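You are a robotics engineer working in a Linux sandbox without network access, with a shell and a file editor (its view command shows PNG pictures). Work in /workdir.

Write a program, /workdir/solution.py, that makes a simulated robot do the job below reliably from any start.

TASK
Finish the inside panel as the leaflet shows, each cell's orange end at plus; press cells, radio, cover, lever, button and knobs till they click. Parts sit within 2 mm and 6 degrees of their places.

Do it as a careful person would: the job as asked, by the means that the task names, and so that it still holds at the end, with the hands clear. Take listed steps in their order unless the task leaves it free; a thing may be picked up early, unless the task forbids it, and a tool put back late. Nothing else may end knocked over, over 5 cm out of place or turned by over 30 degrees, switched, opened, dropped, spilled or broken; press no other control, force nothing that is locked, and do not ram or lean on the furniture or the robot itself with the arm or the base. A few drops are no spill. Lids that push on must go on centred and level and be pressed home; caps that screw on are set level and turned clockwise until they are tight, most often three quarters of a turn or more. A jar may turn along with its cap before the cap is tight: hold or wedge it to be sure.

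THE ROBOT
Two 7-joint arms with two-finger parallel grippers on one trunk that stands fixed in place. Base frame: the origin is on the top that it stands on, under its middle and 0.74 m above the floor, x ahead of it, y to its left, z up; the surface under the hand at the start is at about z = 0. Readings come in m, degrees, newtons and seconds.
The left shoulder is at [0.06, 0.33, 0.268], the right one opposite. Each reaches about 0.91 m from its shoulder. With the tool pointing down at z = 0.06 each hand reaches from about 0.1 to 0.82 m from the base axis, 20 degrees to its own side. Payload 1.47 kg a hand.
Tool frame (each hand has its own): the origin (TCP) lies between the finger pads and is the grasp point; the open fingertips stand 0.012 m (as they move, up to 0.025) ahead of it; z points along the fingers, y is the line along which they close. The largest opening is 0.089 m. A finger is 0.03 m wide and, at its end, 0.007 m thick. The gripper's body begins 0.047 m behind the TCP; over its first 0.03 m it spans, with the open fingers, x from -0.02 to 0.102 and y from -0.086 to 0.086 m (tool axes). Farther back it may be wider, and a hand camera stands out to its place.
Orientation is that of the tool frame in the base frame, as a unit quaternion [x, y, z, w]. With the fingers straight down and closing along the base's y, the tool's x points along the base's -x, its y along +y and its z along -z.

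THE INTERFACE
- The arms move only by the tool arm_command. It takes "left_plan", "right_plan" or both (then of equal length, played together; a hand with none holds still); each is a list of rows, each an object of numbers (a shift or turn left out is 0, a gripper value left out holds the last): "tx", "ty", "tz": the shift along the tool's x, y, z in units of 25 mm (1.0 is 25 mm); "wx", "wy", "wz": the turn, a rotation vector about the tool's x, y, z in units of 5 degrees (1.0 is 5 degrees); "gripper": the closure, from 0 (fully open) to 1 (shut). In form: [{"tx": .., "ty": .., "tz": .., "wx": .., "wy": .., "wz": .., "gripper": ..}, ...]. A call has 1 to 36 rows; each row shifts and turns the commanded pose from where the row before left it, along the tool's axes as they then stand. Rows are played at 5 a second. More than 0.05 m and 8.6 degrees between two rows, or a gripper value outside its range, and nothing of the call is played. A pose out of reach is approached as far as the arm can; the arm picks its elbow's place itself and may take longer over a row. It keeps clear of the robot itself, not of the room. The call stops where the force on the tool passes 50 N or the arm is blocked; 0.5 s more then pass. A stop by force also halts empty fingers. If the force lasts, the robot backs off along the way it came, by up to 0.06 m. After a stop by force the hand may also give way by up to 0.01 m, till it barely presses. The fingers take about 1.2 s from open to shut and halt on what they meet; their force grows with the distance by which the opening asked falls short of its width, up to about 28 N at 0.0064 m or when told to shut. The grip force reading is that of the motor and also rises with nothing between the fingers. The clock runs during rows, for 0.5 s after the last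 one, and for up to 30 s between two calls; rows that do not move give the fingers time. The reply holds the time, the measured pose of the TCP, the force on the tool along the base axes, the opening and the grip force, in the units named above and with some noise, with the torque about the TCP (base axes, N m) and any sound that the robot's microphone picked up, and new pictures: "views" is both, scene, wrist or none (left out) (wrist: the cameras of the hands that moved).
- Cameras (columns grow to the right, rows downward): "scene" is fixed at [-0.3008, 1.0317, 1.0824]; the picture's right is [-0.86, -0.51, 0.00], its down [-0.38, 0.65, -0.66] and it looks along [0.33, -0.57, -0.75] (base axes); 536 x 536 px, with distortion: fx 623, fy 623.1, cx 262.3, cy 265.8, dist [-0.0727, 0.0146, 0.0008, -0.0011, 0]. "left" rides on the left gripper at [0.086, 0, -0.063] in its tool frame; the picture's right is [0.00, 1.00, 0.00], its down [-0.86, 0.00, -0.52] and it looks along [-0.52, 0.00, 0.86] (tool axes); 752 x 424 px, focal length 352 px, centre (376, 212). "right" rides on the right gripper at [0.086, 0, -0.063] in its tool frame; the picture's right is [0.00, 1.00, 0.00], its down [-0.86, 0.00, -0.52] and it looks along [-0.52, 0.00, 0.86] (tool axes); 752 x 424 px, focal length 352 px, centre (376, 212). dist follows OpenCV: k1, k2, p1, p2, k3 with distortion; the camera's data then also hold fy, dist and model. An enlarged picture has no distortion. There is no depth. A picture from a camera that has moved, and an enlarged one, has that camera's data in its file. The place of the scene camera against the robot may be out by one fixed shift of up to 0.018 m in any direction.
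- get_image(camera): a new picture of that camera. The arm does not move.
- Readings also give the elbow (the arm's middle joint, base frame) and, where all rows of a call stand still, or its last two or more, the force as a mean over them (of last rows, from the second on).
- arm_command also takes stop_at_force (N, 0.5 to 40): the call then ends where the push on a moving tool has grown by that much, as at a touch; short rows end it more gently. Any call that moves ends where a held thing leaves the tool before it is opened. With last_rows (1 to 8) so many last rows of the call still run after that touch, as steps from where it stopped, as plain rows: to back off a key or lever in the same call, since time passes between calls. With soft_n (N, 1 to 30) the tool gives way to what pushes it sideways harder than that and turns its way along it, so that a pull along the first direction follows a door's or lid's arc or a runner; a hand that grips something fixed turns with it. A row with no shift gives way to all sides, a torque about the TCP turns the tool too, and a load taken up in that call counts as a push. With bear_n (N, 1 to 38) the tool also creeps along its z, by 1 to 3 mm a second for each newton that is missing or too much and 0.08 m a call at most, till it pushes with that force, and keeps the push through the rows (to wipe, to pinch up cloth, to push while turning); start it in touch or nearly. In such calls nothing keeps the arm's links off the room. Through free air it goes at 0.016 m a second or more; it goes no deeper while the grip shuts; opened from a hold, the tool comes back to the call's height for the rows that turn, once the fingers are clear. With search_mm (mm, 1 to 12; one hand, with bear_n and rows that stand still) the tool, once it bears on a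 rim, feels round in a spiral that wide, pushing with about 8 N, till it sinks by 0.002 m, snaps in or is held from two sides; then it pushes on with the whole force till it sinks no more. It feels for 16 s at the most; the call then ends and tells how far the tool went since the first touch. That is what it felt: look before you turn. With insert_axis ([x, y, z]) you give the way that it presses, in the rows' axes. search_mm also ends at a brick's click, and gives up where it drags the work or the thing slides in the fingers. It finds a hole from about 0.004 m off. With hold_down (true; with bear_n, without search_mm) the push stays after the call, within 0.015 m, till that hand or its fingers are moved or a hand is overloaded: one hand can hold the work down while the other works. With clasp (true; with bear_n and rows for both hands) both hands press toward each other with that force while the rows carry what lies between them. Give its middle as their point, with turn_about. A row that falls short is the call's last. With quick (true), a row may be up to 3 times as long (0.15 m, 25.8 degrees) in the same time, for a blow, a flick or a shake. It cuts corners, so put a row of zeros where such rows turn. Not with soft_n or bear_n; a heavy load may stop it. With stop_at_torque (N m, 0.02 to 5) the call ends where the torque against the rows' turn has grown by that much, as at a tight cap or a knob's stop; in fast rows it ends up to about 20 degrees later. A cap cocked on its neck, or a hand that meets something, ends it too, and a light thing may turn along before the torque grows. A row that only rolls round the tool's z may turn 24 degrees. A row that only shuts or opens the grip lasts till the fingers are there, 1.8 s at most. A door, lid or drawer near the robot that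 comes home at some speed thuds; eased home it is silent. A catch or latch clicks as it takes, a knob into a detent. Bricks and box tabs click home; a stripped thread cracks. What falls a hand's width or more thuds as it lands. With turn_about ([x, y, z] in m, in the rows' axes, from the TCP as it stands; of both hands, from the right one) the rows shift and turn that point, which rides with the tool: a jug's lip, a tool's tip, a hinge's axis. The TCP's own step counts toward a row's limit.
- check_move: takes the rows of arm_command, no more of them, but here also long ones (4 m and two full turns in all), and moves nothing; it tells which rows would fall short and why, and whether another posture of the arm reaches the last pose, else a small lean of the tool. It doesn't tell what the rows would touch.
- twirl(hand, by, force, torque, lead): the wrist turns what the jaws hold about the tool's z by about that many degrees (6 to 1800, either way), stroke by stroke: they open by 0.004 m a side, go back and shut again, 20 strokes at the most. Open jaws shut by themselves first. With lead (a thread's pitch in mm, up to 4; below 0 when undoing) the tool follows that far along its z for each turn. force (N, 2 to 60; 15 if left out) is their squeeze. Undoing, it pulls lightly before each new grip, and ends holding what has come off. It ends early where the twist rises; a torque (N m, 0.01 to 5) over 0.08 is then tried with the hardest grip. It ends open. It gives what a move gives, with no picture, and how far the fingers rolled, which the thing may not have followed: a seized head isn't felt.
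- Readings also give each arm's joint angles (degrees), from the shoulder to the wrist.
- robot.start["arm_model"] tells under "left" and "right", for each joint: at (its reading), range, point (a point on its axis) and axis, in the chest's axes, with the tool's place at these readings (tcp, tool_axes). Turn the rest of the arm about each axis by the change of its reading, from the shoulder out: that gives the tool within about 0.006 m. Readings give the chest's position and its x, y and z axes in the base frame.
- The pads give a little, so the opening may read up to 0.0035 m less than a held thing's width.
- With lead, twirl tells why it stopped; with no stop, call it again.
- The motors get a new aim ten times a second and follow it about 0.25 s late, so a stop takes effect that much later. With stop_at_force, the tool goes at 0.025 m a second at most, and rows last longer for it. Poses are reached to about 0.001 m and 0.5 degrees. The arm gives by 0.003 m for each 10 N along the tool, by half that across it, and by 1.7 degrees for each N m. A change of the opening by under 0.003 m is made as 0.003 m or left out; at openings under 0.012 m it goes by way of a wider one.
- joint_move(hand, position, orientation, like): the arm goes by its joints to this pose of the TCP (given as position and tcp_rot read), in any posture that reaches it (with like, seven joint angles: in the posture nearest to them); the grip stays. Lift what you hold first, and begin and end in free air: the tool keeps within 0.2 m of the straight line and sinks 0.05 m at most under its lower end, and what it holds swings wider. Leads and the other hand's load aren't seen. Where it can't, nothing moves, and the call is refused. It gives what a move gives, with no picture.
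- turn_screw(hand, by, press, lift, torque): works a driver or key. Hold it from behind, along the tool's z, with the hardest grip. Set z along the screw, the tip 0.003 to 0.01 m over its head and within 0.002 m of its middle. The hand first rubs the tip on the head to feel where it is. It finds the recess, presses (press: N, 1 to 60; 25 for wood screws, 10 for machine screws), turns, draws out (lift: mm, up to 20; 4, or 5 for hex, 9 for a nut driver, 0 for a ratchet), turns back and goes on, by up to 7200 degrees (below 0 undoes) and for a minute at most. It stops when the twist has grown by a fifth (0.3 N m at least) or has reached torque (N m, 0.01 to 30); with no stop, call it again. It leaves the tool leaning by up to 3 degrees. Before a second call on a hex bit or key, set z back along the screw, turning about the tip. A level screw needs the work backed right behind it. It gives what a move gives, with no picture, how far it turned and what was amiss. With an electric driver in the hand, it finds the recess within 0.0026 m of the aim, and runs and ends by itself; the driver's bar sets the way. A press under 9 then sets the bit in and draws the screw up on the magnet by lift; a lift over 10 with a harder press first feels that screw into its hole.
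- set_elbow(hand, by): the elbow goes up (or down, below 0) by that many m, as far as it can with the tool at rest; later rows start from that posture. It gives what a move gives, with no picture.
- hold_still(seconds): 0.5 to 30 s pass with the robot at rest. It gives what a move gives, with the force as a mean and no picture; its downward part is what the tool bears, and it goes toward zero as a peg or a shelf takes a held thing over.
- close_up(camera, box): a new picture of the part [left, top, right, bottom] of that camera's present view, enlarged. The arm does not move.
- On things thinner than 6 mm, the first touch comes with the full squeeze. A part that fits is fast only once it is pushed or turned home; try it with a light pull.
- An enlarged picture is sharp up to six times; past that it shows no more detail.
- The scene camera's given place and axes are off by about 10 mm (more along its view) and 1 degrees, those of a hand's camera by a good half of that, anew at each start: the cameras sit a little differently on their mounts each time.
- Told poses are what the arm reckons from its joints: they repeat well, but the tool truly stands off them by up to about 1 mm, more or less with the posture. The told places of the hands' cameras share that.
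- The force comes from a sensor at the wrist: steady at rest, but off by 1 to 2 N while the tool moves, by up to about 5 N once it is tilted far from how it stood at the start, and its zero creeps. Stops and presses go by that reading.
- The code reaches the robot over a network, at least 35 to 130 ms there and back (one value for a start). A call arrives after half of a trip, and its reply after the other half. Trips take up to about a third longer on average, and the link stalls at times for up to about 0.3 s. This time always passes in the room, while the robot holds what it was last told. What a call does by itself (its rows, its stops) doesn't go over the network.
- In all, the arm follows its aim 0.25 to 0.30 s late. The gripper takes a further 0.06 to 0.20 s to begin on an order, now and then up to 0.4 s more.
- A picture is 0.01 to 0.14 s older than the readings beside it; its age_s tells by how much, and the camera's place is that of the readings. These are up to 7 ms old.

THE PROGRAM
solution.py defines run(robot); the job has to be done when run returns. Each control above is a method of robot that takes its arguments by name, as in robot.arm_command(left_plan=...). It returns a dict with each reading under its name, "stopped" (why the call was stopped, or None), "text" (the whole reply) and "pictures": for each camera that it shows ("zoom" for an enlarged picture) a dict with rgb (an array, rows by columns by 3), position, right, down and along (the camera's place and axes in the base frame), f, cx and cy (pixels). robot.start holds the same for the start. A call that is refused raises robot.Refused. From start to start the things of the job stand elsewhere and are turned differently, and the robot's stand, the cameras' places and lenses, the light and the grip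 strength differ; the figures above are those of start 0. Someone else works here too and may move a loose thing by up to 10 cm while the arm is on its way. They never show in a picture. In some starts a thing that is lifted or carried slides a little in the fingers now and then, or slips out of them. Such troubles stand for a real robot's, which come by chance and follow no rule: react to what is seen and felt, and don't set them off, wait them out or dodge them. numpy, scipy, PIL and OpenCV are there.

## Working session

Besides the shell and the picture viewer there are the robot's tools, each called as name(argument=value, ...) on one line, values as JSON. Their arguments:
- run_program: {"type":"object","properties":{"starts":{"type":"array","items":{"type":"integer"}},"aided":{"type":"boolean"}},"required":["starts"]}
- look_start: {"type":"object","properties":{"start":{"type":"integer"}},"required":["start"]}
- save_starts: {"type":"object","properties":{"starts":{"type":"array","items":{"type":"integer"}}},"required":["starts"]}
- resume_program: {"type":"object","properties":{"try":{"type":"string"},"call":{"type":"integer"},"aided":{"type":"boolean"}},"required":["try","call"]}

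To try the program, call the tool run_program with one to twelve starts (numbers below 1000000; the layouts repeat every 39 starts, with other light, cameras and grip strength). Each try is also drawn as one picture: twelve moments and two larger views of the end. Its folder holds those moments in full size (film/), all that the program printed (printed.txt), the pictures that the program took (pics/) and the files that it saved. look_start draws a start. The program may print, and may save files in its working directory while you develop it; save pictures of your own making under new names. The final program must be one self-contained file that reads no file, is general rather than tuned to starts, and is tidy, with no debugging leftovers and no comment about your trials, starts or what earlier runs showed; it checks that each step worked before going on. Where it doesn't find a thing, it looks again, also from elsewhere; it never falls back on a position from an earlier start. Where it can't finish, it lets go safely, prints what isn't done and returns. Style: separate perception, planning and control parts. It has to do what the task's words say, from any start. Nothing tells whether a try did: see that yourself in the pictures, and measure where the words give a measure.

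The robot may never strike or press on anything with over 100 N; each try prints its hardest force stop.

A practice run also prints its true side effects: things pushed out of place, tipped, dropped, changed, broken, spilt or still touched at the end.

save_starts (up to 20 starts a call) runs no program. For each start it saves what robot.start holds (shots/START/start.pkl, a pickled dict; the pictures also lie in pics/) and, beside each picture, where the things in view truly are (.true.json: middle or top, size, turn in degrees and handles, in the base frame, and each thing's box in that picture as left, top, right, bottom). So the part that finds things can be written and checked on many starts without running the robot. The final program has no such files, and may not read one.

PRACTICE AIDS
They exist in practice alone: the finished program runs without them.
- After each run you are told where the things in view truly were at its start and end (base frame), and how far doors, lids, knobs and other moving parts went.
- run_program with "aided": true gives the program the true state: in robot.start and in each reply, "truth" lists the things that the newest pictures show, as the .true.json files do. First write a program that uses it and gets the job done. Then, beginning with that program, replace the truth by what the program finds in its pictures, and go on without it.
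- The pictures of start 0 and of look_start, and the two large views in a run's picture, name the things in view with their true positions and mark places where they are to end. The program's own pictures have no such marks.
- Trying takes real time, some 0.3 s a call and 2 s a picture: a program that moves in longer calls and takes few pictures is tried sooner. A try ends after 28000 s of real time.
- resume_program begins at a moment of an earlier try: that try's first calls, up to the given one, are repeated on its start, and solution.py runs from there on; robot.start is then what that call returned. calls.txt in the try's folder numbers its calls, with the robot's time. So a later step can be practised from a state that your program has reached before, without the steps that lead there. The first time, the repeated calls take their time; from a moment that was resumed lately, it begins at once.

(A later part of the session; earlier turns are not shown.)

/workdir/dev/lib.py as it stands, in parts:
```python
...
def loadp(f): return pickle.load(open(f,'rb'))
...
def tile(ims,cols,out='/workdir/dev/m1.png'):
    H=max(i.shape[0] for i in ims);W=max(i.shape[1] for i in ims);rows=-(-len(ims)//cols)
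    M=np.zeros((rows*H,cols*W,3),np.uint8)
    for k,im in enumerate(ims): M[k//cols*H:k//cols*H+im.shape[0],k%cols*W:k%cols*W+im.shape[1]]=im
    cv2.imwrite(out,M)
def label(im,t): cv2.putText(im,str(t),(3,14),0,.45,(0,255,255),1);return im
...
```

run_program(starts=[39,43], aided=true)

```text
start 39: the program ran to its end; ended at 37 s after 54 calls; force stops 0; side effects: none; picture: runs/022_start39/film.png
truly, at the start (base frame, m): cell carrier middle [0.352, 0.03, 0.011], turned -75.0 degrees; return spring cassette middle [0.327, 0.156, 0.009], turned 177.0 degrees; lever spindle middle [0.092, 0.589, 0.025], turned -96.0 degrees; radio module middle [0.373, 0.336, 0.005], turned 11.0 degrees; alkaline cell middle [0.097, -0.002, 0.012], turned -83.0 degrees; alkaline cell middle [0.103, -0.05, 0.012], turned 97.0 degrees; alkaline cell middle [0.109, -0.097, 0.012], turned 97.0 degrees; alkaline cell middle [0.114, -0.145, 0.012], turned -83.0 degrees; cell cover middle [0.474, -0.198, 0.009], turned 94.0 degrees; paddle lever middle [0.371, 0.569, 0.01], turned 160.0 degrees; lever button middle [0.025, 0.247, 0.007], turned 122.0 degrees; thumb turn knob middle [0.341, 0.437, 0.013], turned -135.0 degrees; privacy turn knob middle [0.299, 0.25, 0.013], turned 165.0 degrees; inside panel leaflet middle [0.547, 0.148, 0.133], turned -95.0 degrees; lever parts board middle [0.118, 0.511, 0.013], turned -96.0 degrees; foam block middle [0.82, -0.11, 0.13]
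truly, at the end (base frame, m): cell carrier middle [0.352, 0.03, 0.011], turned -75.0 degrees; return spring cassette middle [0.327, 0.156, 0.009], turned 177.0 degrees; lever spindle middle [0.092, 0.589, 0.025], turned -96.0 degrees; radio module middle [0.373, 0.336, 0.005], turned 11.0 degrees; alkaline cell middle [0.097, -0.002, 0.012], turned -83.0 degrees; alkaline cell middle [0.103, -0.05, 0.012], turned 97.0 degrees; alkaline cell middle [0.109, -0.097, 0.012], turned 97.0 degrees; alkaline cell middle [0.114, -0.145, 0.012], turned -83.0 degrees; cell cover middle [0.474, -0.198, 0.009], turned 94.0 degrees; paddle lever middle [0.371, 0.569, 0.01], turned 160.0 degrees; lever button middle [0.025, 0.247, 0.007], turned 122.0 degrees; thumb turn knob middle [0.341, 0.437, 0.013], turned -135.0 degrees; privacy turn knob middle [0.299, 0.25, 0.013], turned 165.0 degrees; cell board middle [0.106, -0.074, 0.005], turned -83.0 degrees; inside panel housing middle [0.22, 0.2, 0.022], turned -90.0 degrees
clock 36.6

start 43: the program ran to its end; ended at 36 s after 54 calls; force stops 0; side effects: none; picture: runs/022_start43/film.png
truly, at the start (base frame, m): cell carrier middle [0.423, -0.478, 0.011], turned 106.0 degrees; return spring cassette middle [0.052, -0.178, 0.009], turned 21.0 degrees; lever spindle middle [0.2, 0.2, 0.025], turned -90.0 degrees; radio module middle [0.344, 0.059, 0.005], turned -109.0 degrees; alkaline cell middle [0.119, -0.464, 0.012], turned -108.0 degrees; alkaline cell middle [0.104, -0.509, 0.012], turned 72.0 degrees; alkaline cell middle [0.089, -0.555, 0.012], turned 72.0 degrees; alkaline cell middle [0.075, -0.601, 0.012], turned -108.0 degrees; cell cover middle [0.478, -0.623, 0.009], turned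 144.0 degrees; paddle lever middle [0.284, 0.19, 0.015], turned -133.0 degrees; lever button middle [0.342, -0.319, 0.007], turned -34.0 degrees; thumb turn knob middle [0.124, 0.038, 0.013], turned 146.0 degrees; privacy turn knob middle [0.098, -0.105, 0.013], turned 151.0 degrees; inside panel leaflet middle [0.492, -0.175, 0.133], turned -95.0 degrees; lever parts board middle [0.235, 0.125, 0.013], turned -90.0 degrees; inside panel housing middle [0.22, -0.2, 0.022], turned -90.0 degrees
truly, at the end (base frame, m): cell carrier middle [0.423, -0.478, 0.011], turned 106.0 degrees; return spring cassette middle [0.052, -0.178, 0.009], turned 21.0 degrees; lever spindle middle [0.2, 0.2, 0.025], turned -90.0 degrees; radio module middle [0.344, 0.059, 0.005], turned -109.0 degrees; alkaline cell middle [0.104, -0.509, 0.012], turned 72.0 degrees; alkaline cell middle [0.089, -0.555, 0.012], turned 72.0 degrees; alkaline cell middle [0.075, -0.601, 0.012], turned -108.0 degrees; cell cover middle [0.478, -0.623, 0.009], turned 144.0 degrees; paddle lever middle [0.284, 0.19, 0.015], turned -133.0 degrees; thumb turn knob middle [0.124, 0.038, 0.013], turned 146.0 degrees; privacy turn knob middle [0.098, -0.105, 0.013], turned 151.0 degrees; lever parts board middle [0.235, 0.125, 0.013], turned -90.0 degrees; inside panel housing middle [0.22, -0.2, 0.022], turned -90.0 degrees; finished lock carton middle [-0.36, 0.71, 0.154], turned -180.0 degrees; inside panel leaflet middle [0.492, -0.175, 0.133], turned -95.0 degrees
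clock 35.4
```

```bash
cd /workdir; ls runs/022*/pics | head -40
```

```text
runs/022_start39/pics:
000_left.json
000_left.png
000_right.json
000_right.png
000_scene.json
000_scene.png
005_right.json
005_right.png
006_zoom.json
006_zoom.png
007_zoom.json
007_zoom.png
008_zoom.json
008_zoom.png
009_zoom.json
009_zoom.png
010_zoom.json
010_zoom.png
011_zoom.json
011_zoom.png
012_zoom.json
012_zoom.png
014_right.json
014_right.png
015_zoom.json
015_zoom.png
016_zoom.json
016_zoom.png
017_zoom.json
017_zoom.png
019_right.json
019_right.png
023_right.json
023_right.png
025_right.json
025_right.png
027_right.json
027_right.png
030_right.json
```

```bash
cd /workdir; cat >> dev/lib.py <<'EOF'
def sload(n):
    d=loadp(glob.glob(f'/workdir/runs/*_start{n}/survey.pkl')[-1])
    for r in d['recs']+d['cal']:
        for p in [r['pic']]+[z['pic'] for z in r.get('zooms',[])]: p['rgb']=cv2.imdecode(p['rgb'],1)
    return d
EOF
python3 - <<'EOF'
exec(open('/workdir/dev/lib.py').read())
d=sload(39);tile([label(r['pic']['rgb'][:,:,::-1].copy(),(r['hand'],r['bearing'])) for r in d['recs']],2)
EOF
```

```text
(no output)
```

View /workdir/dev/m1.png

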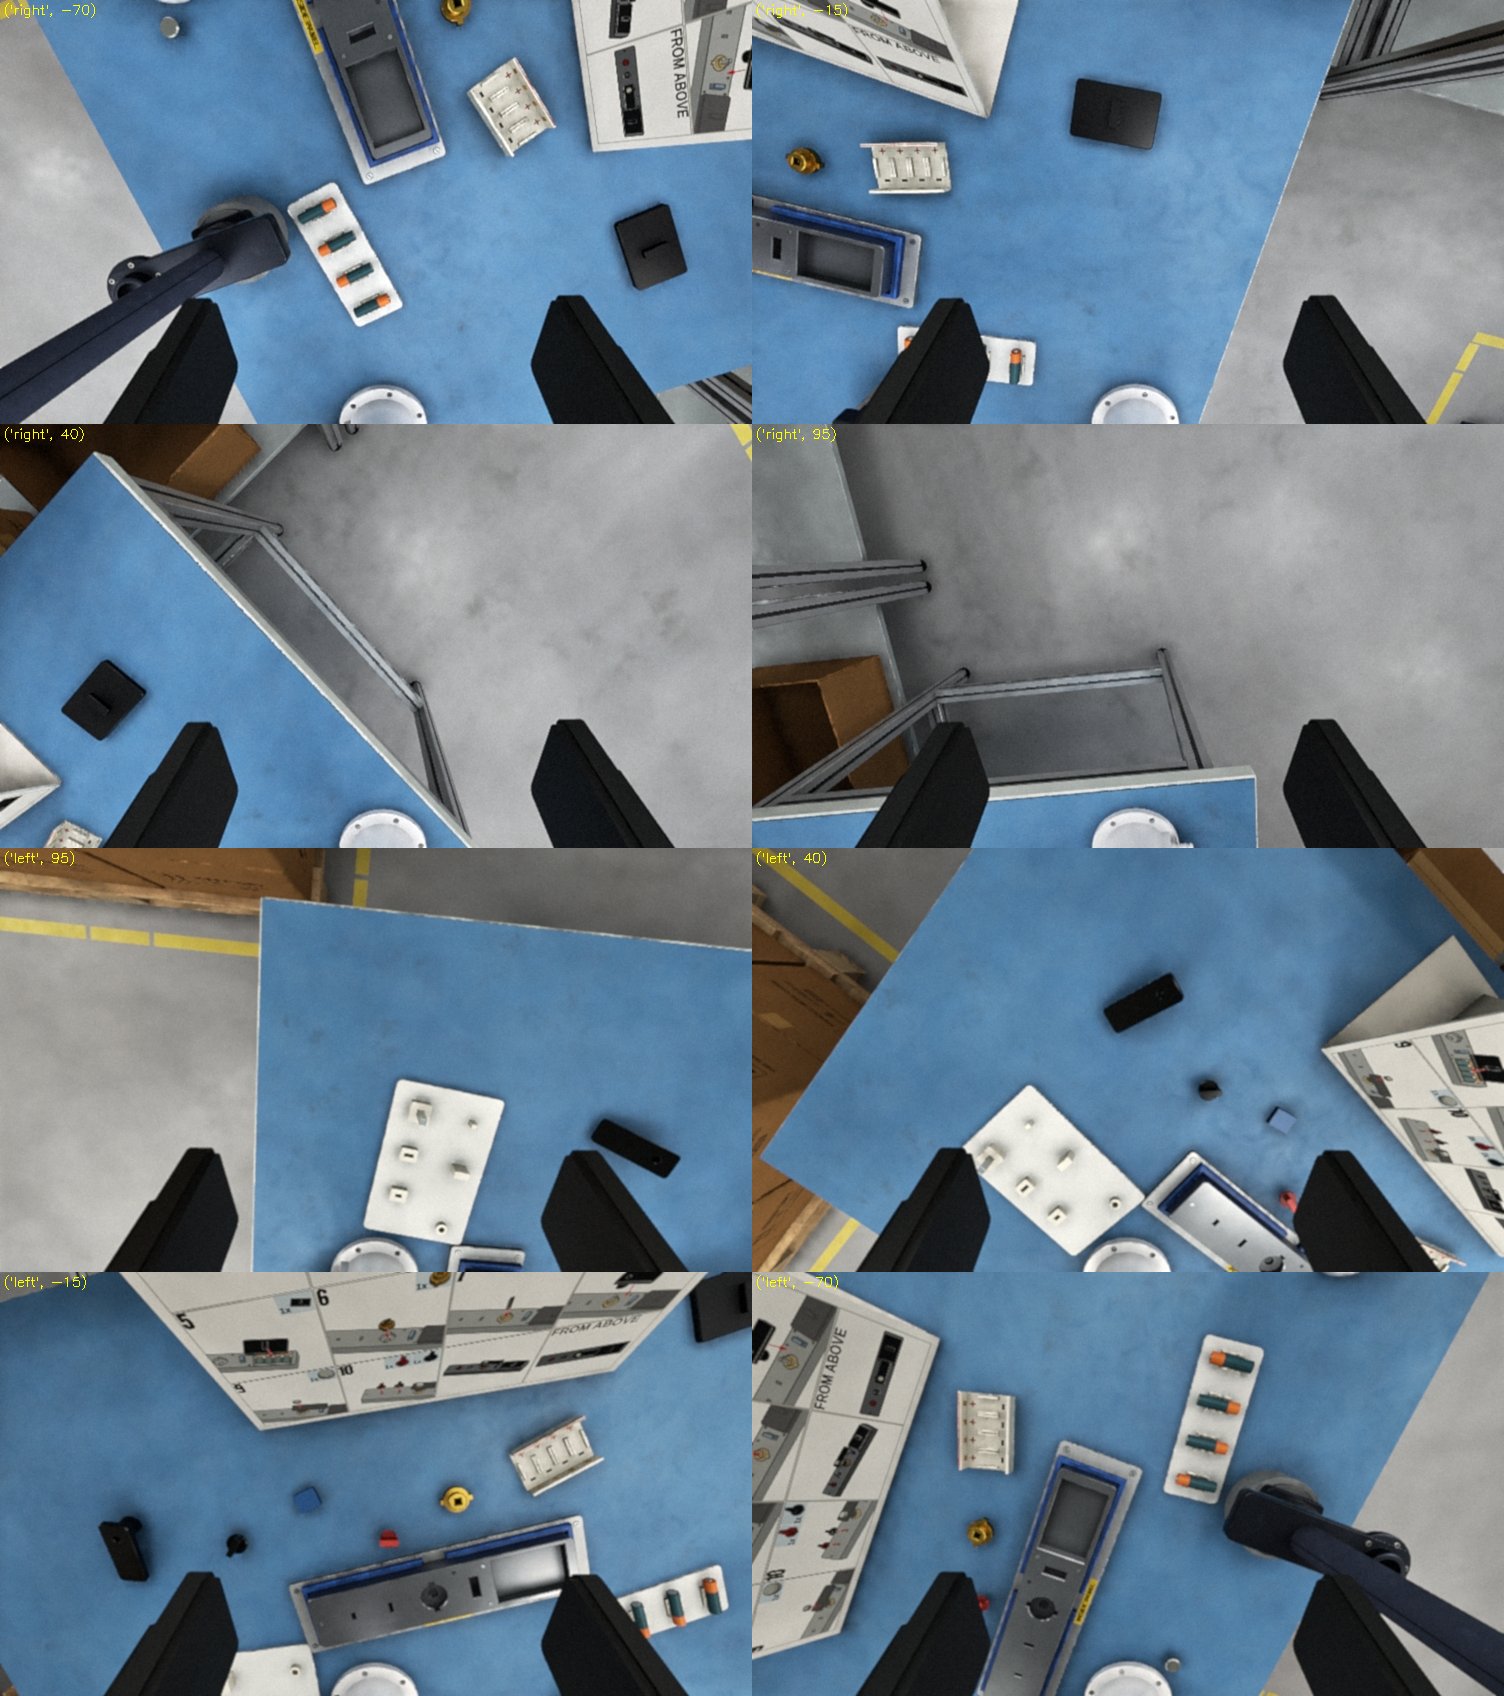

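run_program(starts=[45,47,48,50,52,57,61,64,69,70,73,76], aided=true)

```text
start 45: the program ran to its end; ended at 42 s after 55 calls; force stops 0; side effects: none; picture: runs/023_start45/film.png
truly, at the start (base frame, m): cell carrier middle [0.32, -0.343, 0.011], turned -94.0 degrees; return spring cassette middle [0.167, -0.044, 0.009], turned 22.0 degrees; lever spindle middle [0.25, 0.3, 0.025], turned -90.0 degrees; radio module middle [0.417, 0.015, 0.005], turned -64.0 degrees; alkaline cell middle [0.196, -0.374, 0.012], turned 83.0 degrees; alkaline cell middle [0.19, -0.421, 0.012], turned 83.0 degrees; alkaline cell middle [0.184, -0.469, 0.012], turned -97.0 degrees; cell cover middle [0.405, -0.174, 0.009], turned -176.0 degrees; paddle lever middle [0.091, 0.207, 0.01], turned 120.0 degrees; lever button middle [0.396, -0.059, 0.007], turned -150.0 degrees; thumb turn knob middle [0.321, 0.381, 0.013], turned -167.0 degrees; privacy turn knob middle [0.362, 0.017, 0.013], turned -22.0 degrees; inside panel leaflet middle [0.599, -0.174, 0.133], turned -87.0 degrees; cell board middle [0.193, -0.399, 0.005], turned -97.0 degrees; inside panel housing middle [0.27, -0.1, 0.022], turned -90.0 degrees; lever parts board middle [0.285, 0.225, 0.013], turned -90.0 degrees
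truly, at the end (base frame, m): cell carrier middle [0.32, -0.343, 0.011], turned -94.0 degrees; return spring cassette middle [0.167, -0.044, 0.009], turned 22.0 degrees; lever spindle middle [0.25, 0.3, 0.025], turned -90.0 degrees; radio module middle [0.417, 0.015, 0.005], turned -64.0 degrees; alkaline cell middle [0.202, -0.326, 0.012], turned -97.0 degrees; alkaline cell middle [0.196, -0.374, 0.012], turned 83.0 degrees; alkaline cell middle [0.184, -0.469, 0.012], turned -97.0 degrees; cell cover middle [0.405, -0.174, 0.009], turned -176.0 degrees; paddle lever middle [0.091, 0.207, 0.01], turned 120.0 degrees; lever button middle [0.396, -0.059, 0.007], turned -150.0 degrees; thumb turn knob middle [0.321, 0.381, 0.013], turned -167.0 degrees; privacy turn knob middle [0.362, 0.017, 0.013], turned -22.0 degrees; inside panel housing middle [0.27, -0.1, 0.022], turned -90.0 degrees; finished lock carton middle [-0.31, 0.81, 0.154], turned -180.0 degrees; lever parts board middle [0.285, 0.225, 0.013], turned -90.0 degrees
clock 41.7

start 47: the program ran to its end; ended at 37 s after 55 calls; force stops 0; side effects: none; picture: runs/023_start47/film.png
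truly, at the start (base frame, m): cell carrier middle [0.429, -0.391, 0.011], turned -100.0 degrees; return spring cassette middle [0.339, -0.028, 0.009], turned -6.0 degrees; radio module middle [0.185, -0.323, 0.005], turned 53.0 degrees; alkaline cell middle [0.301, -0.404, 0.012], turned -100.0 degrees; alkaline cell middle [0.293, -0.452, 0.012], turned 80.0 degrees; alkaline cell middle [0.285, -0.499, 0.012], turned 80.0 degrees; alkaline cell middle [0.277, -0.546, 0.012], turned -100.0 degrees; cell cover middle [0.036, -0.512, 0.009], turned 86.0 degrees; paddle lever middle [0.159, 0.049, 0.01], turned -65.0 degrees; lever button middle [0.466, 0.172, 0.007], turned -134.0 degrees; thumb turn knob middle [0.396, 0.127, 0.013], turned -8.0 degrees; privacy turn knob middle [0.172, -0.038, 0.013], turned -21.0 degrees; inside panel leaflet middle [0.548, -0.08, 0.133], turned -85.0 degrees; inside panel housing middle [0.27, -0.15, 0.022], turned -90.0 degrees; lever parts board middle [0.285, 0.175, 0.013], turned -90.0 degrees
truly, at the end (base frame, m): cell carrier middle [0.429, -0.391, 0.011], turned -100.0 degrees; return spring cassette middle [0.339, -0.028, 0.009], turned -6.0 degrees; radio module middle [0.185, -0.323, 0.005], turned 53.0 degrees; alkaline cell middle [0.301, -0.404, 0.012], turned -100.0 degrees; alkaline cell middle [0.293, -0.452, 0.012], turned 80.0 degrees; alkaline cell middle [0.285, -0.499, 0.012], turned 80.0 degrees; alkaline cell middle [0.277, -0.546, 0.012], turned -100.0 degrees; cell cover middle [0.036, -0.512, 0.009], turned 86.0 degrees; paddle lever middle [0.159, 0.049, 0.01], turned -65.0 degrees; thumb turn knob middle [0.396, 0.127, 0.013], turned -8.0 degrees; privacy turn knob middle [0.172, -0.038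, 0.013], turned -21.0 degrees; inside panel housing middle [0.27, -0.15, 0.022], turned -90.0 degrees; finished lock carton middle [-0.31, 0.76, 0.154], turned -180.0 degrees; lever parts board middle [0.285, 0.175, 0.013], turned -90.0 degrees
clock 36.8

start 48: the program ran to its end; ended at 37 s after 54 calls; force stops 0; side effects: none; picture: runs/023_start48/film.png
truly, at the start (base frame, m): cell carrier middle [0.382, -0.226, 0.011], turned -99.0 degrees; return spring cassette middle [0.433, -0.04, 0.009], turned 96.0 degrees; lever spindle middle [0.251, 0.402, 0.025], turned -89.0 degrees; radio module middle [0.378, -0.021, 0.005], turned -17.0 degrees; alkaline cell middle [0.234, -0.259, 0.012], turned -103.0 degrees; alkaline cell middle [0.223, -0.306, 0.012], turned 77.0 degrees; alkaline cell middle [0.212, -0.352, 0.012], turned 77.0 degrees; alkaline cell middle [0.201, -0.399, 0.012], turned -103.0 degrees; cell cover middle [0.46, -0.347, 0.009], turned -24.0 degrees; paddle lever middle [0.347, 0.328, 0.016], turned -106.0 degrees; lever button middle [0.397, 0.452, 0.007], turned 127.0 degrees; thumb turn knob middle [0.436, 0.258, 0.013], turned -1.0 degrees; privacy turn knob middle [0.151, 0.257, 0.013], turned 128.0 degrees; inside panel housing middle [0.27, 0.0, 0.022], turned -90.0 degrees; inside panel leaflet middle [0.596, 0.016, 0.133], turned -95.0 degrees; cell board middle [0.217, -0.33, 0.005], turned -103.0 degrees
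truly, at the end (base frame, m): cell carrier middle [0.382, -0.226, 0.011], turned -99.0 degrees; return spring cassette middle [0.433, -0.04, 0.009], turned 96.0 degrees; lever spindle middle [0.251, 0.402, 0.025], turned -89.0 degrees; radio module middle [0.378, -0.021, 0.005], turned -17.0 degrees; alkaline cell middle [0.234, -0.259, 0.012], turned -103.0 degrees; alkaline cell middle [0.223, -0.306, 0.012], turned 77.0 degrees; alkaline cell middle [0.212, -0.352, 0.012], turned 77.0 degrees; alkaline cell middle [0.201, -0.399, 0.012], turned -103.0 degrees; cell cover middle [0.46, -0.347, 0.009], turned -24.0 degrees; paddle lever middle [0.347, 0.328, 0.016], turned -106.0 degrees; lever button middle [0.397, 0.452, 0.007], turned 127.0 degrees; thumb turn knob middle [0.436, 0.258, 0.013], turned -1.0 degrees; inside panel housing middle [0.27, 0.0, 0.022], turned -90.0 degrees
clock 37.3

start 50: the program ran to its end; ended at 41 s after 55 calls; force stops 0; side effects: none; picture: runs/023_start50/film.png
truly, at the start (base frame, m): cell carrier middle [0.335, -0.11, 0.011], turned -36.0 degrees; return spring cassette middle [0.403, 0.368, 0.009], turned 46.0 degrees; radio module middle [0.373, 0.518, 0.005], turned -173.0 degrees; alkaline cell middle [0.152, -0.008, 0.012], turned -107.0 degrees; alkaline cell middle [0.138, -0.054, 0.012], turned 73.0 degrees; alkaline cell middle [0.123, -0.1, 0.012], turned 73.0 degrees; alkaline cell middle [0.109, -0.146, 0.012], turned -107.0 degrees; cell cover middle [0.365, -0.29, 0.009], turned -138.0 degrees; paddle lever middle [0.27, 0.551, 0.015], turned 169.0 degrees; lever button middle [0.186, 0.241, 0.007], turned 0.0 degrees; thumb turn knob middle [0.171, 0.177, 0.013], turned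 148.0 degrees; privacy turn knob middle [0.426, 0.112, 0.013], turned -93.0 degrees; inside panel leaflet middle [0.585, 0.175, 0.133], turned -96.0 degrees; lever parts board middle [0.229, 0.524, 0.013], turned -100.0 degrees; inside panel housing middle [0.27, 0.15, 0.022], turned -90.0 degrees
truly, at the end (base frame, m): cell carrier middle [0.335, -0.11, 0.011], turned -36.0 degrees; return spring cassette middle [0.403, 0.368, 0.009], turned 46.0 degrees; lever spindle middle [0.207, 0.604, 0.025], turned -100.0 degrees; radio module middle [0.373, 0.518, 0.005], turned -173.0 degrees; alkaline cell middle [0.152, -0.008, 0.012], turned -107.0 degrees; alkaline cell middle [0.138, -0.054, 0.012], turned 73.0 degrees; alkaline cell middle [0.123, -0.1, 0.012], turned 73.0 degrees; alkaline cell middle [0.109, -0.146, 0.012], turned -107.0 degrees; cell cover middle [0.365, -0.29, 0.009], turned -138.0 degrees; paddle lever middle [0.27, 0.551, 0.015], turned 169.0 degrees; lever button middle [0.186, 0.241, 0.007], turned 0.0 degrees; thumb turn knob middle [0.171, 0.177, 0.013], turned 148.0 degrees; privacy turn knob middle [0.426, 0.112, 0.013], turned -93.0 degrees; cell board middle [0.13, -0.078, 0.005], turned -107.0 degrees; inside panel housing middle [0.27, 0.15, 0.022], turned -90.0 degrees
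clock 40.5

start 52: the program ran to its end; ended at 36 s after 54 calls; force stops 0; side effects: none; picture: runs/023_start52/film.png
truly, at the start (base frame, m): cell carrier middle [0.393, -0.362, 0.011], turned -7.0 degrees; return spring cassette middle [0.451, 0.107, 0.009], turned -53.0 degrees; lever spindle middle [0.252, 0.257, 0.025], turned -90.0 degrees; radio module middle [0.432, 0.036, 0.005], turned -156.0 degrees; alkaline cell middle [0.248, -0.432, 0.012], turned -122.0 degrees; alkaline cell middle [0.223, -0.473, 0.012], turned 58.0 degrees; alkaline cell middle [0.197, -0.514, 0.012], turned 58.0 degrees; alkaline cell middle [0.171, -0.554, 0.012], turned -122.0 degrees; cell cover middle [0.463, -0.595, 0.009], turned 106.0 degrees; paddle lever middle [0.425, -0.04, 0.01], turned 13.0 degrees; lever button middle [0.406, -0.158, 0.007], turned 98.0 degrees; thumb turn knob middle [0.127, 0.075, 0.013], turned -75.0 degrees; privacy turn knob middle [0.041, 0.231, 0.013], turned -105.0 degrees; inside panel leaflet middle [0.592, -0.188, 0.133], turned -93.0 degrees; inside panel housing middle [0.27, -0.15, 0.022], turned -90.0 degrees; lever parts board middle [0.287, 0.182, 0.013], turned -90.0 degrees
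truly, at the end (base frame, m): cell carrier middle [0.393, -0.362, 0.011], turned -7.0 degrees; return spring cassette middle [0.451, 0.107, 0.009], turned -53.0 degrees; lever spindle middle [0.252, 0.257, 0.025], turned -90.0 degrees; radio module middle [0.432, 0.036, 0.005], turned -156.0 degrees; alkaline cell middle [0.248, -0.432, 0.012], turned -122.0 degrees; alkaline cell middle [0.223, -0.473, 0.012], turned 58.0 degrees; alkaline cell middle [0.197, -0.514, 0.012], turned 58.0 degrees; alkaline cell middle [0.171, -0.554, 0.012], turned -122.0 degrees; cell cover middle [0.463, -0.595, 0.009], turned 106.0 degrees; paddle lever middle [0.425, -0.04, 0.01], turned 13.0 degrees; lever button middle [0.406, -0.158, 0.007], turned 98.0 degrees; thumb turn knob middle [0.127, 0.075, 0.013], turned -75.0 degrees; privacy turn knob middle [0.041, 0.231, 0.013], turned -105.0 degrees; inside panel housing middle [0.27, -0.15, 0.022], turned -90.0 degrees; finished lock carton middle [-0.31, 0.76, 0.154], turned -180.0 degrees; lever parts board middle [0.287, 0.182, 0.013], turned -90.0 degrees
clock 35.6

start 57: the program ran to its end; ended at 41 s after 55 calls; force stops 0; side effects: none; picture: runs/023_start57/film.png
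truly, at the start (base frame, m): cell carrier middle [0.318, -0.137, 0.011], turned -20.0 degrees; return spring cassette middle [0.074, 0.215, 0.009], turned -134.0 degrees; lever spindle middle [0.101, 0.593, 0.025], turned -93.0 degrees; radio module middle [0.3, -0.003, 0.005], turned 114.0 degrees; alkaline cell middle [0.103, 0.021, 0.012], turned -87.0 degrees; alkaline cell middle [0.106, -0.027, 0.012], turned 93.0 degrees; alkaline cell middle [0.109, -0.075, 0.012], turned 93.0 degrees; alkaline cell middle [0.112, -0.123, 0.012], turned -87.0 degrees; cell cover middle [0.218, -0.307, 0.009], turned -73.0 degrees; paddle lever middle [0.162, 0.694, 0.01], turned 163.0 degrees; lever button middle [0.407, 0.539, 0.007], turned 170.0 degrees; thumb turn knob middle [0.387, 0.382, 0.013], turned 77.0 degrees; privacy turn knob middle [0.141, 0.214, 0.013], turned -149.0 degrees; inside panel leaflet middle [0.547, 0.16, 0.133], turned -92.0 degrees; inside panel housing middle [0.22, 0.2, 0.022], turned -90.0 degrees; lever parts board middle [0.133, 0.516, 0.013], turned -93.0 degrees
truly, at the end (base frame, m): cell carrier middle [0.318, -0.137, 0.011], turned -20.0 degrees; return spring cassette middle [0.074, 0.215, 0.009], turned -134.0 degrees; radio module middle [0.3, -0.003, 0.005], turned 114.0 degrees; alkaline cell middle [0.103, 0.021, 0.012], turned -87.0 degrees; alkaline cell middle [0.106, -0.027, 0.012], turned 93.0 degrees; alkaline cell middle [0.109, -0.075, 0.012], turned 93.0 degrees; alkaline cell middle [0.112, -0.123, 0.012], turned -87.0 degrees; cell cover middle [0.218, -0.307, 0.009], turned -73.0 degrees; lever button middle [0.407, 0.539, 0.007], turned 170.0 degrees; thumb turn knob middle [0.387, 0.382, 0.013], turned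 77.0 degrees; privacy turn knob middle [0.141, 0.214, 0.013], turned -149.0 degrees; cell board middle [0.108, -0.052, 0.005], turned -87.0 degrees; inside panel housing middle [0.22, 0.2, 0.022], turned -90.0 degrees
clock 40.2

start 61: the program ran to its end; ended at 37 s after 54 calls; force stops 0; side effects: none; picture: runs/023_start61/film.png
truly, at the start (base frame, m): cell carrier middle [0.324, -0.261, 0.011], turned -125.0 degrees; return spring cassette middle [-0.018, 0.136, 0.009], turned -120.0 degrees; radio module middle [0.294, -0.051, 0.005], turned 13.0 degrees; alkaline cell middle [0.22, -0.476, 0.012], turned -116.0 degrees; alkaline cell middle [0.199, -0.519, 0.012], turned 64.0 degrees; alkaline cell middle [0.178, -0.562, 0.012], turned 64.0 degrees; alkaline cell middle [0.156, -0.605, 0.012], turned -116.0 degrees; cell cover middle [0.351, -0.587, 0.009], turned 52.0 degrees; paddle lever middle [0.287, 0.074, 0.015], turned 46.0 degrees; lever button middle [0.495, -0.005, 0.007], turned 8.0 degrees; thumb turn knob middle [0.111, -0.189, 0.013], turned -15.0 degrees; privacy turn knob middle [0.046, 0.14, 0.013], turned -104.0 degrees; inside panel leaflet middle [0.498, -0.271, 0.133], turned -90.0 degrees; cell board middle [0.188, -0.541, 0.005], turned -116.0 degrees; lever parts board middle [0.264, 0.127, 0.013], turned -100.0 degrees; inside panel housing middle [0.22, -0.2, 0.022], turned -90.0 degrees
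truly, at the end (base frame, m): cell carrier middle [0.324, -0.261, 0.011], turned -125.0 degrees; return spring cassette middle [-0.018, 0.136, 0.009], turned -120.0 degrees; radio module middle [0.294, -0.051, 0.005], turned 13.0 degrees; cell cover middle [0.351, -0.587, 0.009], turned 52.0 degrees; paddle lever middle [0.287, 0.074, 0.015], turned 46.0 degrees; lever button middle [0.495, -0.005, 0.007], turned 8.0 degrees; thumb turn knob middle [0.111, -0.189, 0.013], turned -15.0 degrees; privacy turn knob middle [0.046, 0.14, 0.013], turned -104.0 degrees; lever parts board middle [0.264, 0.127, 0.013], turned -100.0 degrees; inside panel housing middle [0.22, -0.2, 0.022], turned -90.0 degrees; finished lock carton middle [-0.36, 0.71, 0.154], turned -180.0 degrees
clock 37.3

start 64: the program ran to its end; ended at 40 s after 55 calls; force stops 0; side effects: none; picture: runs/023_start64/film.png
truly, at the start (base frame, m): cell carrier middle [0.216, -0.36, 0.011], turned -22.0 degrees; return spring cassette middle [0.483, 0.506, 0.009], turned -119.0 degrees; lever spindle middle [0.27, 0.539, 0.025], turned -91.0 degrees; radio module middle [0.374, 0.068, 0.005], turned 46.0 degrees; alkaline cell middle [0.183, -0.099, 0.012], turned -97.0 degrees; alkaline cell middle [0.177, -0.147, 0.012], turned 83.0 degrees; alkaline cell middle [0.171, -0.195, 0.012], turned 83.0 degrees; alkaline cell middle [0.165, -0.242, 0.012], turned -97.0 degrees; cell cover middle [0.455, -0.096, 0.009], turned -161.0 degrees; paddle lever middle [0.143, 0.577, 0.01], turned -11.0 degrees; thumb turn knob middle [0.335, 0.498, 0.016], turned -133.0 degrees; privacy turn knob middle [0.36, 0.162, 0.013], turned 83.0 degrees; inside panel leaflet middle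 [0.558, 0.232, 0.133], turned -76.0 degrees; inside panel housing middle [0.27, 0.15, 0.022], turned -90.0 degrees; lever parts board middle [0.305, 0.464, 0.013], turned -91.0 degrees; cell board middle [0.174, -0.172, 0.005], turned -97.0 degrees
truly, at the end (base frame, m): cell carrier middle [0.216, -0.36, 0.011], turned -22.0 degrees; return spring cassette middle [0.483, 0.506, 0.009], turned -119.0 degrees; lever spindle middle [0.27, 0.539, 0.025], turned -91.0 degrees; radio module middle [0.374, 0.068, 0.005], turned 46.0 degrees; alkaline cell middle [0.183, -0.099, 0.012], turned -97.0 degrees; alkaline cell middle [0.177, -0.147, 0.012], turned 83.0 degrees; alkaline cell middle [0.171, -0.195, 0.012], turned 83.0 degrees; alkaline cell middle [0.165, -0.242, 0.012], turned -97.0 degrees; cell cover middle [0.455, -0.096, 0.009], turned -161.0 degrees; paddle lever middle [0.143, 0.577, 0.01], turned -11.0 degrees; lever button middle [0.122, 0.208, 0.007], turned -22.0 degrees; thumb turn knob middle [0.335, 0.498, 0.016], turned -133.0 degrees; privacy turn knob middle [0.36, 0.162, 0.013], turned 83.0 degrees; inside panel housing middle [0.27, 0.15, 0.022], turned -90.0 degrees; cell board middle [0.174, -0.172, 0.005], turned -97.0 degrees
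clock 39.9

start 69: the program ran to its end; ended at 36 s after 53 calls; force stops 0; side effects: none; picture: runs/023_start69/film.png
truly, at the start (base frame, m): cell carrier middle [0.376, -0.306, 0.011], turned 156.0 degrees; lever spindle middle [0.351, 0.257, 0.025], turned -91.0 degrees; radio module middle [0.383, -0.125, 0.005], turned 94.0 degrees; alkaline cell middle [0.27, -0.401, 0.012], turned -106.0 degrees; alkaline cell middle [0.256, -0.447, 0.012], turned 74.0 degrees; alkaline cell middle [0.243, -0.493, 0.012], turned 74.0 degrees; alkaline cell middle [0.23, -0.539, 0.012], turned -106.0 degrees; cell cover middle [0.415, -0.526, 0.009], turned -35.0 degrees; paddle lever middle [0.048, 0.217, 0.01], turned -143.0 degrees; lever button middle [0.365, 0.012, 0.007], turned 116.0 degrees; privacy turn knob middle [0.184, -0.123, 0.012], turned -90.0 degrees; inside panel leaflet middle [0.582, -0.168, 0.133], turned -89.0 degrees; inside panel housing middle [0.27, -0.15, 0.022], turned -90.0 degrees; lever parts board middle [0.385, 0.181, 0.013], turned -91.0 degrees
truly, at the end (base frame, m): cell carrier middle [0.376, -0.306, 0.011], turned 156.0 degrees; return spring cassette middle [0.213, 0.193, 0.009], turned 63.0 degrees; lever spindle middle [0.351, 0.257, 0.025], turned -91.0 degrees; radio module middle [0.383, -0.125, 0.005], turned 94.0 degrees; alkaline cell middle [0.27, -0.401, 0.012], turned -106.0 degrees; alkaline cell middle [0.256, -0.447, 0.012], turned 74.0 degrees; alkaline cell middle [0.243, -0.493, 0.012], turned 74.0 degrees; alkaline cell middle [0.23, -0.539, 0.012], turned -106.0 degrees; cell cover middle [0.415, -0.526, 0.009], turned -35.0 degrees; paddle lever middle [0.048, 0.217,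 0.01], turned -143.0 degrees; lever button middle [0.365, 0.012, 0.007], turned 116.0 degrees; thumb turn knob middle [0.106, -0.136, 0.013], turned -178.0 degrees; privacy turn knob middle [0.184, -0.123, 0.012], turned -90.0 degrees; inside panel housing middle [0.27, -0.15, 0.022], turned -90.0 degrees; finished lock carton middle [-0.31, 0.76, 0.154], turned -180.0 degrees; lever parts board middle [0.385, 0.181, 0.013], turned -91.0 degrees
clock 36.1

start 70: the program ran to its end; ended at 35 s after 55 calls; force stops 0; side effects: none; picture: runs/023_start70/film.png
truly, at the start (base frame, m): cell carrier middle [0.334, -0.431, 0.011], turned 5.0 degrees; return spring cassette middle [0.375, 0.135, 0.009], turned 55.0 degrees; lever spindle middle [0.201, 0.189, 0.025], turned -93.0 degrees; radio module middle [0.36, -0.207, 0.005], turned 4.0 degrees; alkaline cell middle [0.127, -0.437, 0.012], turned -103.0 degrees; alkaline cell middle [0.117, -0.484, 0.012], turned 77.0 degrees; alkaline cell middle [0.106, -0.531, 0.012], turned 77.0 degrees; alkaline cell middle [0.095, -0.577, 0.012], turned -103.0 degrees; cell cover middle [0.43, -0.58, 0.009], turned -118.0 degrees; paddle lever middle [0.28, 0.11, 0.02], turned 164.0 degrees; lever button middle [0.334, -0.057, 0.007], turned -94.0 degrees; thumb turn knob middle [0.069, 0.194, 0.013], turned 146.0 degrees; privacy turn knob middle [0.065, -0.069, 0.013], turned -69.0 degrees; inside panel leaflet middle [0.519, -0.277, 0.133], turned -84.0 degrees; cell board middle [0.111, -0.508, 0.005], turned -103.0 degrees; lever parts board middle [0.232, 0.112, 0.013], turned -93.0 degrees
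truly, at the end (base frame, m): cell carrier middle [0.334, -0.431, 0.011], turned 5.0 degrees; return spring cassette middle [0.375, 0.135, 0.009], turned 55.0 degrees; lever spindle middle [0.201, 0.189, 0.025], turned -93.0 degrees; radio module middle [0.36, -0.207, 0.005], turned 4.0 degrees; alkaline cell middle [0.095, -0.577, 0.012], turned -103.0 degrees; cell cover middle [0.43, -0.58, 0.009], turned -118.0 degrees; paddle lever middle [0.28, 0.11, 0.02], turned 164.0 degrees; lever button middle [0.334, -0.057, 0.007], turned -94.0 degrees; thumb turn knob middle [0.069, 0.194, 0.013], turned 146.0 degrees; privacy turn knob middle [0.065, -0.069, 0.013], turned -69.0 degrees; lever parts board middle [0.232, 0.112, 0.013], turned -93.0 degrees; inside panel housing middle [0.22, -0.2, 0.022], turned -90.0 degrees; finished lock carton middle [-0.36, 0.71, 0.154], turned -180.0 degrees
clock 35.1

start 73: the program ran to its end; ended at 41 s after 56 calls; force stops 0; side effects: none; picture: runs/023_start73/film.png
truly, at the start (base frame, m): cell carrier middle [0.386, -0.133, 0.011], turned 92.0 degrees; return spring cassette middle [0.368, 0.021, 0.009], turned -36.0 degrees; lever spindle middle [0.248, 0.442, 0.025], turned -92.0 degrees; radio module middle [0.159, 0.039, 0.005], turned 141.0 degrees; alkaline cell middle [0.238, -0.188, 0.012], turned -110.0 degrees; alkaline cell middle [0.221, -0.233, 0.012], turned 70.0 degrees; alkaline cell middle [0.205, -0.278, 0.012], turned 70.0 degrees; alkaline cell middle [0.188, -0.323, 0.012], turned -110.0 degrees; cell cover middle [0.339, -0.25, 0.009], turned 100.0 degrees; paddle lever middle [0.079, 0.081, 0.01], turned -59.0 degrees; lever button middle [0.201, 0.53, 0.007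], turned 153.0 degrees; thumb turn knob middle [0.408, 0.419, 0.013], turned -138.0 degrees; privacy turn knob middle [0.287, 0.418, 0.015], turned 84.0 degrees; inside panel leaflet middle [0.587, -0.022, 0.133], turned -95.0 degrees; inside panel housing middle [0.27, 0.05, 0.022], turned -90.0 degrees; lever parts board middle [0.28, 0.365, 0.013], turned -92.0 degrees
truly, at the end (base frame, m): cell carrier middle [0.386, -0.133, 0.011], turned 92.0 degrees; return spring cassette middle [0.368, 0.021, 0.009], turned -36.0 degrees; lever spindle middle [0.248, 0.442, 0.025], turned -92.0 degrees; radio module middle [0.159, 0.039, 0.005], turned 141.0 degrees; alkaline cell middle [0.238, -0.188, 0.012], turned -110.0 degrees; alkaline cell middle [0.221, -0.233, 0.012], turned 70.0 degrees; cell cover middle [0.339, -0.25, 0.009], turned 100.0 degrees; paddle lever middle [0.079, 0.081, 0.01], turned -59.0 degrees; privacy turn knob middle [0.287, 0.418, 0.015], turned 84.0 degrees; inside panel housing middle [0.27, 0.05, 0.022], turned -90.0 degrees; cell board middle [0.213, -0.256, 0.005], turned -110.0 degrees
clock 41.2

start 76: the program ran to its end; ended at 41 s after 55 calls; force stops 0; side effects: none; picture: runs/023_start76/film.png
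truly, at the start (base frame, m): cell carrier middle [0.032, -0.206, 0.011], turned 86.0 degrees; return spring cassette middle [0.081, 0.166, 0.009], turned -168.0 degrees; lever spindle middle [0.178, 0.444, 0.025], turned -87.0 degrees; radio module middle [0.4, 0.395, 0.005], turned 67.0 degrees; alkaline cell middle [0.199, -0.182, 0.012], turned -90.0 degrees; alkaline cell middle [0.199, -0.23, 0.012], turned 90.0 degrees; alkaline cell middle [0.199, -0.278, 0.012], turned 90.0 degrees; alkaline cell middle [0.199, -0.326, 0.012], turned -90.0 degrees; cell cover middle [0.304, -0.214, 0.009], turned 81.0 degrees; paddle lever middle [0.181, 0.299, 0.017], turned 97.0 degrees; lever button middle [0.091, 0.235, 0.007], turned -5.0 degrees; thumb turn knob middle [0.376, 0.489, 0.013], turned -76.0 degrees; privacy turn knob middle [0.348, 0.026, 0.013], turned -113.0 degrees; inside panel leaflet middle [0.514, 0.12, 0.133], turned -83.0 degrees; inside panel housing middle [0.22, 0.05, 0.022], turned -90.0 degrees; cell board middle [0.199, -0.255, 0.005], turned -90.0 degrees
truly, at the end (base frame, m): cell carrier middle [0.032, -0.206, 0.011], turned 86.0 degrees; return spring cassette middle [0.081, 0.166, 0.009], turned -168.0 degrees; radio module middle [0.4, 0.395, 0.005], turned 67.0 degrees; alkaline cell middle [0.199, -0.182, 0.012], turned -90.0 degrees; alkaline cell middle [0.199, -0.23, 0.012], turned 90.0 degrees; alkaline cell middle [0.199, -0.278, 0.012], turned 90.0 degrees; cell cover middle [0.304, -0.214, 0.009], turned 81.0 degrees; paddle lever middle [0.181, 0.299, 0.017], turned 97.0 degrees; lever button middle [0.091, 0.235, 0.007], turned -5.0 degrees; thumb turn knob middle [0.376, 0.489, 0.013], turned -76.0 degrees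; privacy turn knob middle [0.348, 0.026, 0.013], turned -113.0 degrees; inside panel housing middle [0.22, 0.05, 0.022], turned -90.0 degrees; cell board middle [0.199, -0.255, 0.005], turned -90.0 degrees; inside panel leaflet middle [0.514, 0.12, 0.133], turned -83.0 degrees
clock 40.7
```

```bash
cd /workdir
export OMP_NUM_THREADS=1; python3 - <<'EOF'
exec(open('/workdir/dev/lib.py').read())
S=[39,43,45,47,48,50,52,57,61,64,69,70,73,76]
D={n:sload(n) for n in S}
rows=[]
for name in ['radio','carrier','cell','cover','cassette','spindle','lever','button','privacy knob','thumb knob']:
    for n in S:
        zs=[z for r in D[n]['recs'] for z in r['zooms'] if z['name']==name]
        im=zs[0]['pic']['rgb'][:,164:588,::-1] if zs else np.zeros((424,424,3),np.uint8)
        rows.append(label(cv2.resize(im,(130,130),interpolation=cv2.INTER_AREA),n))
tile(rows,len(S))
EOF
```

```text
(no output)
```

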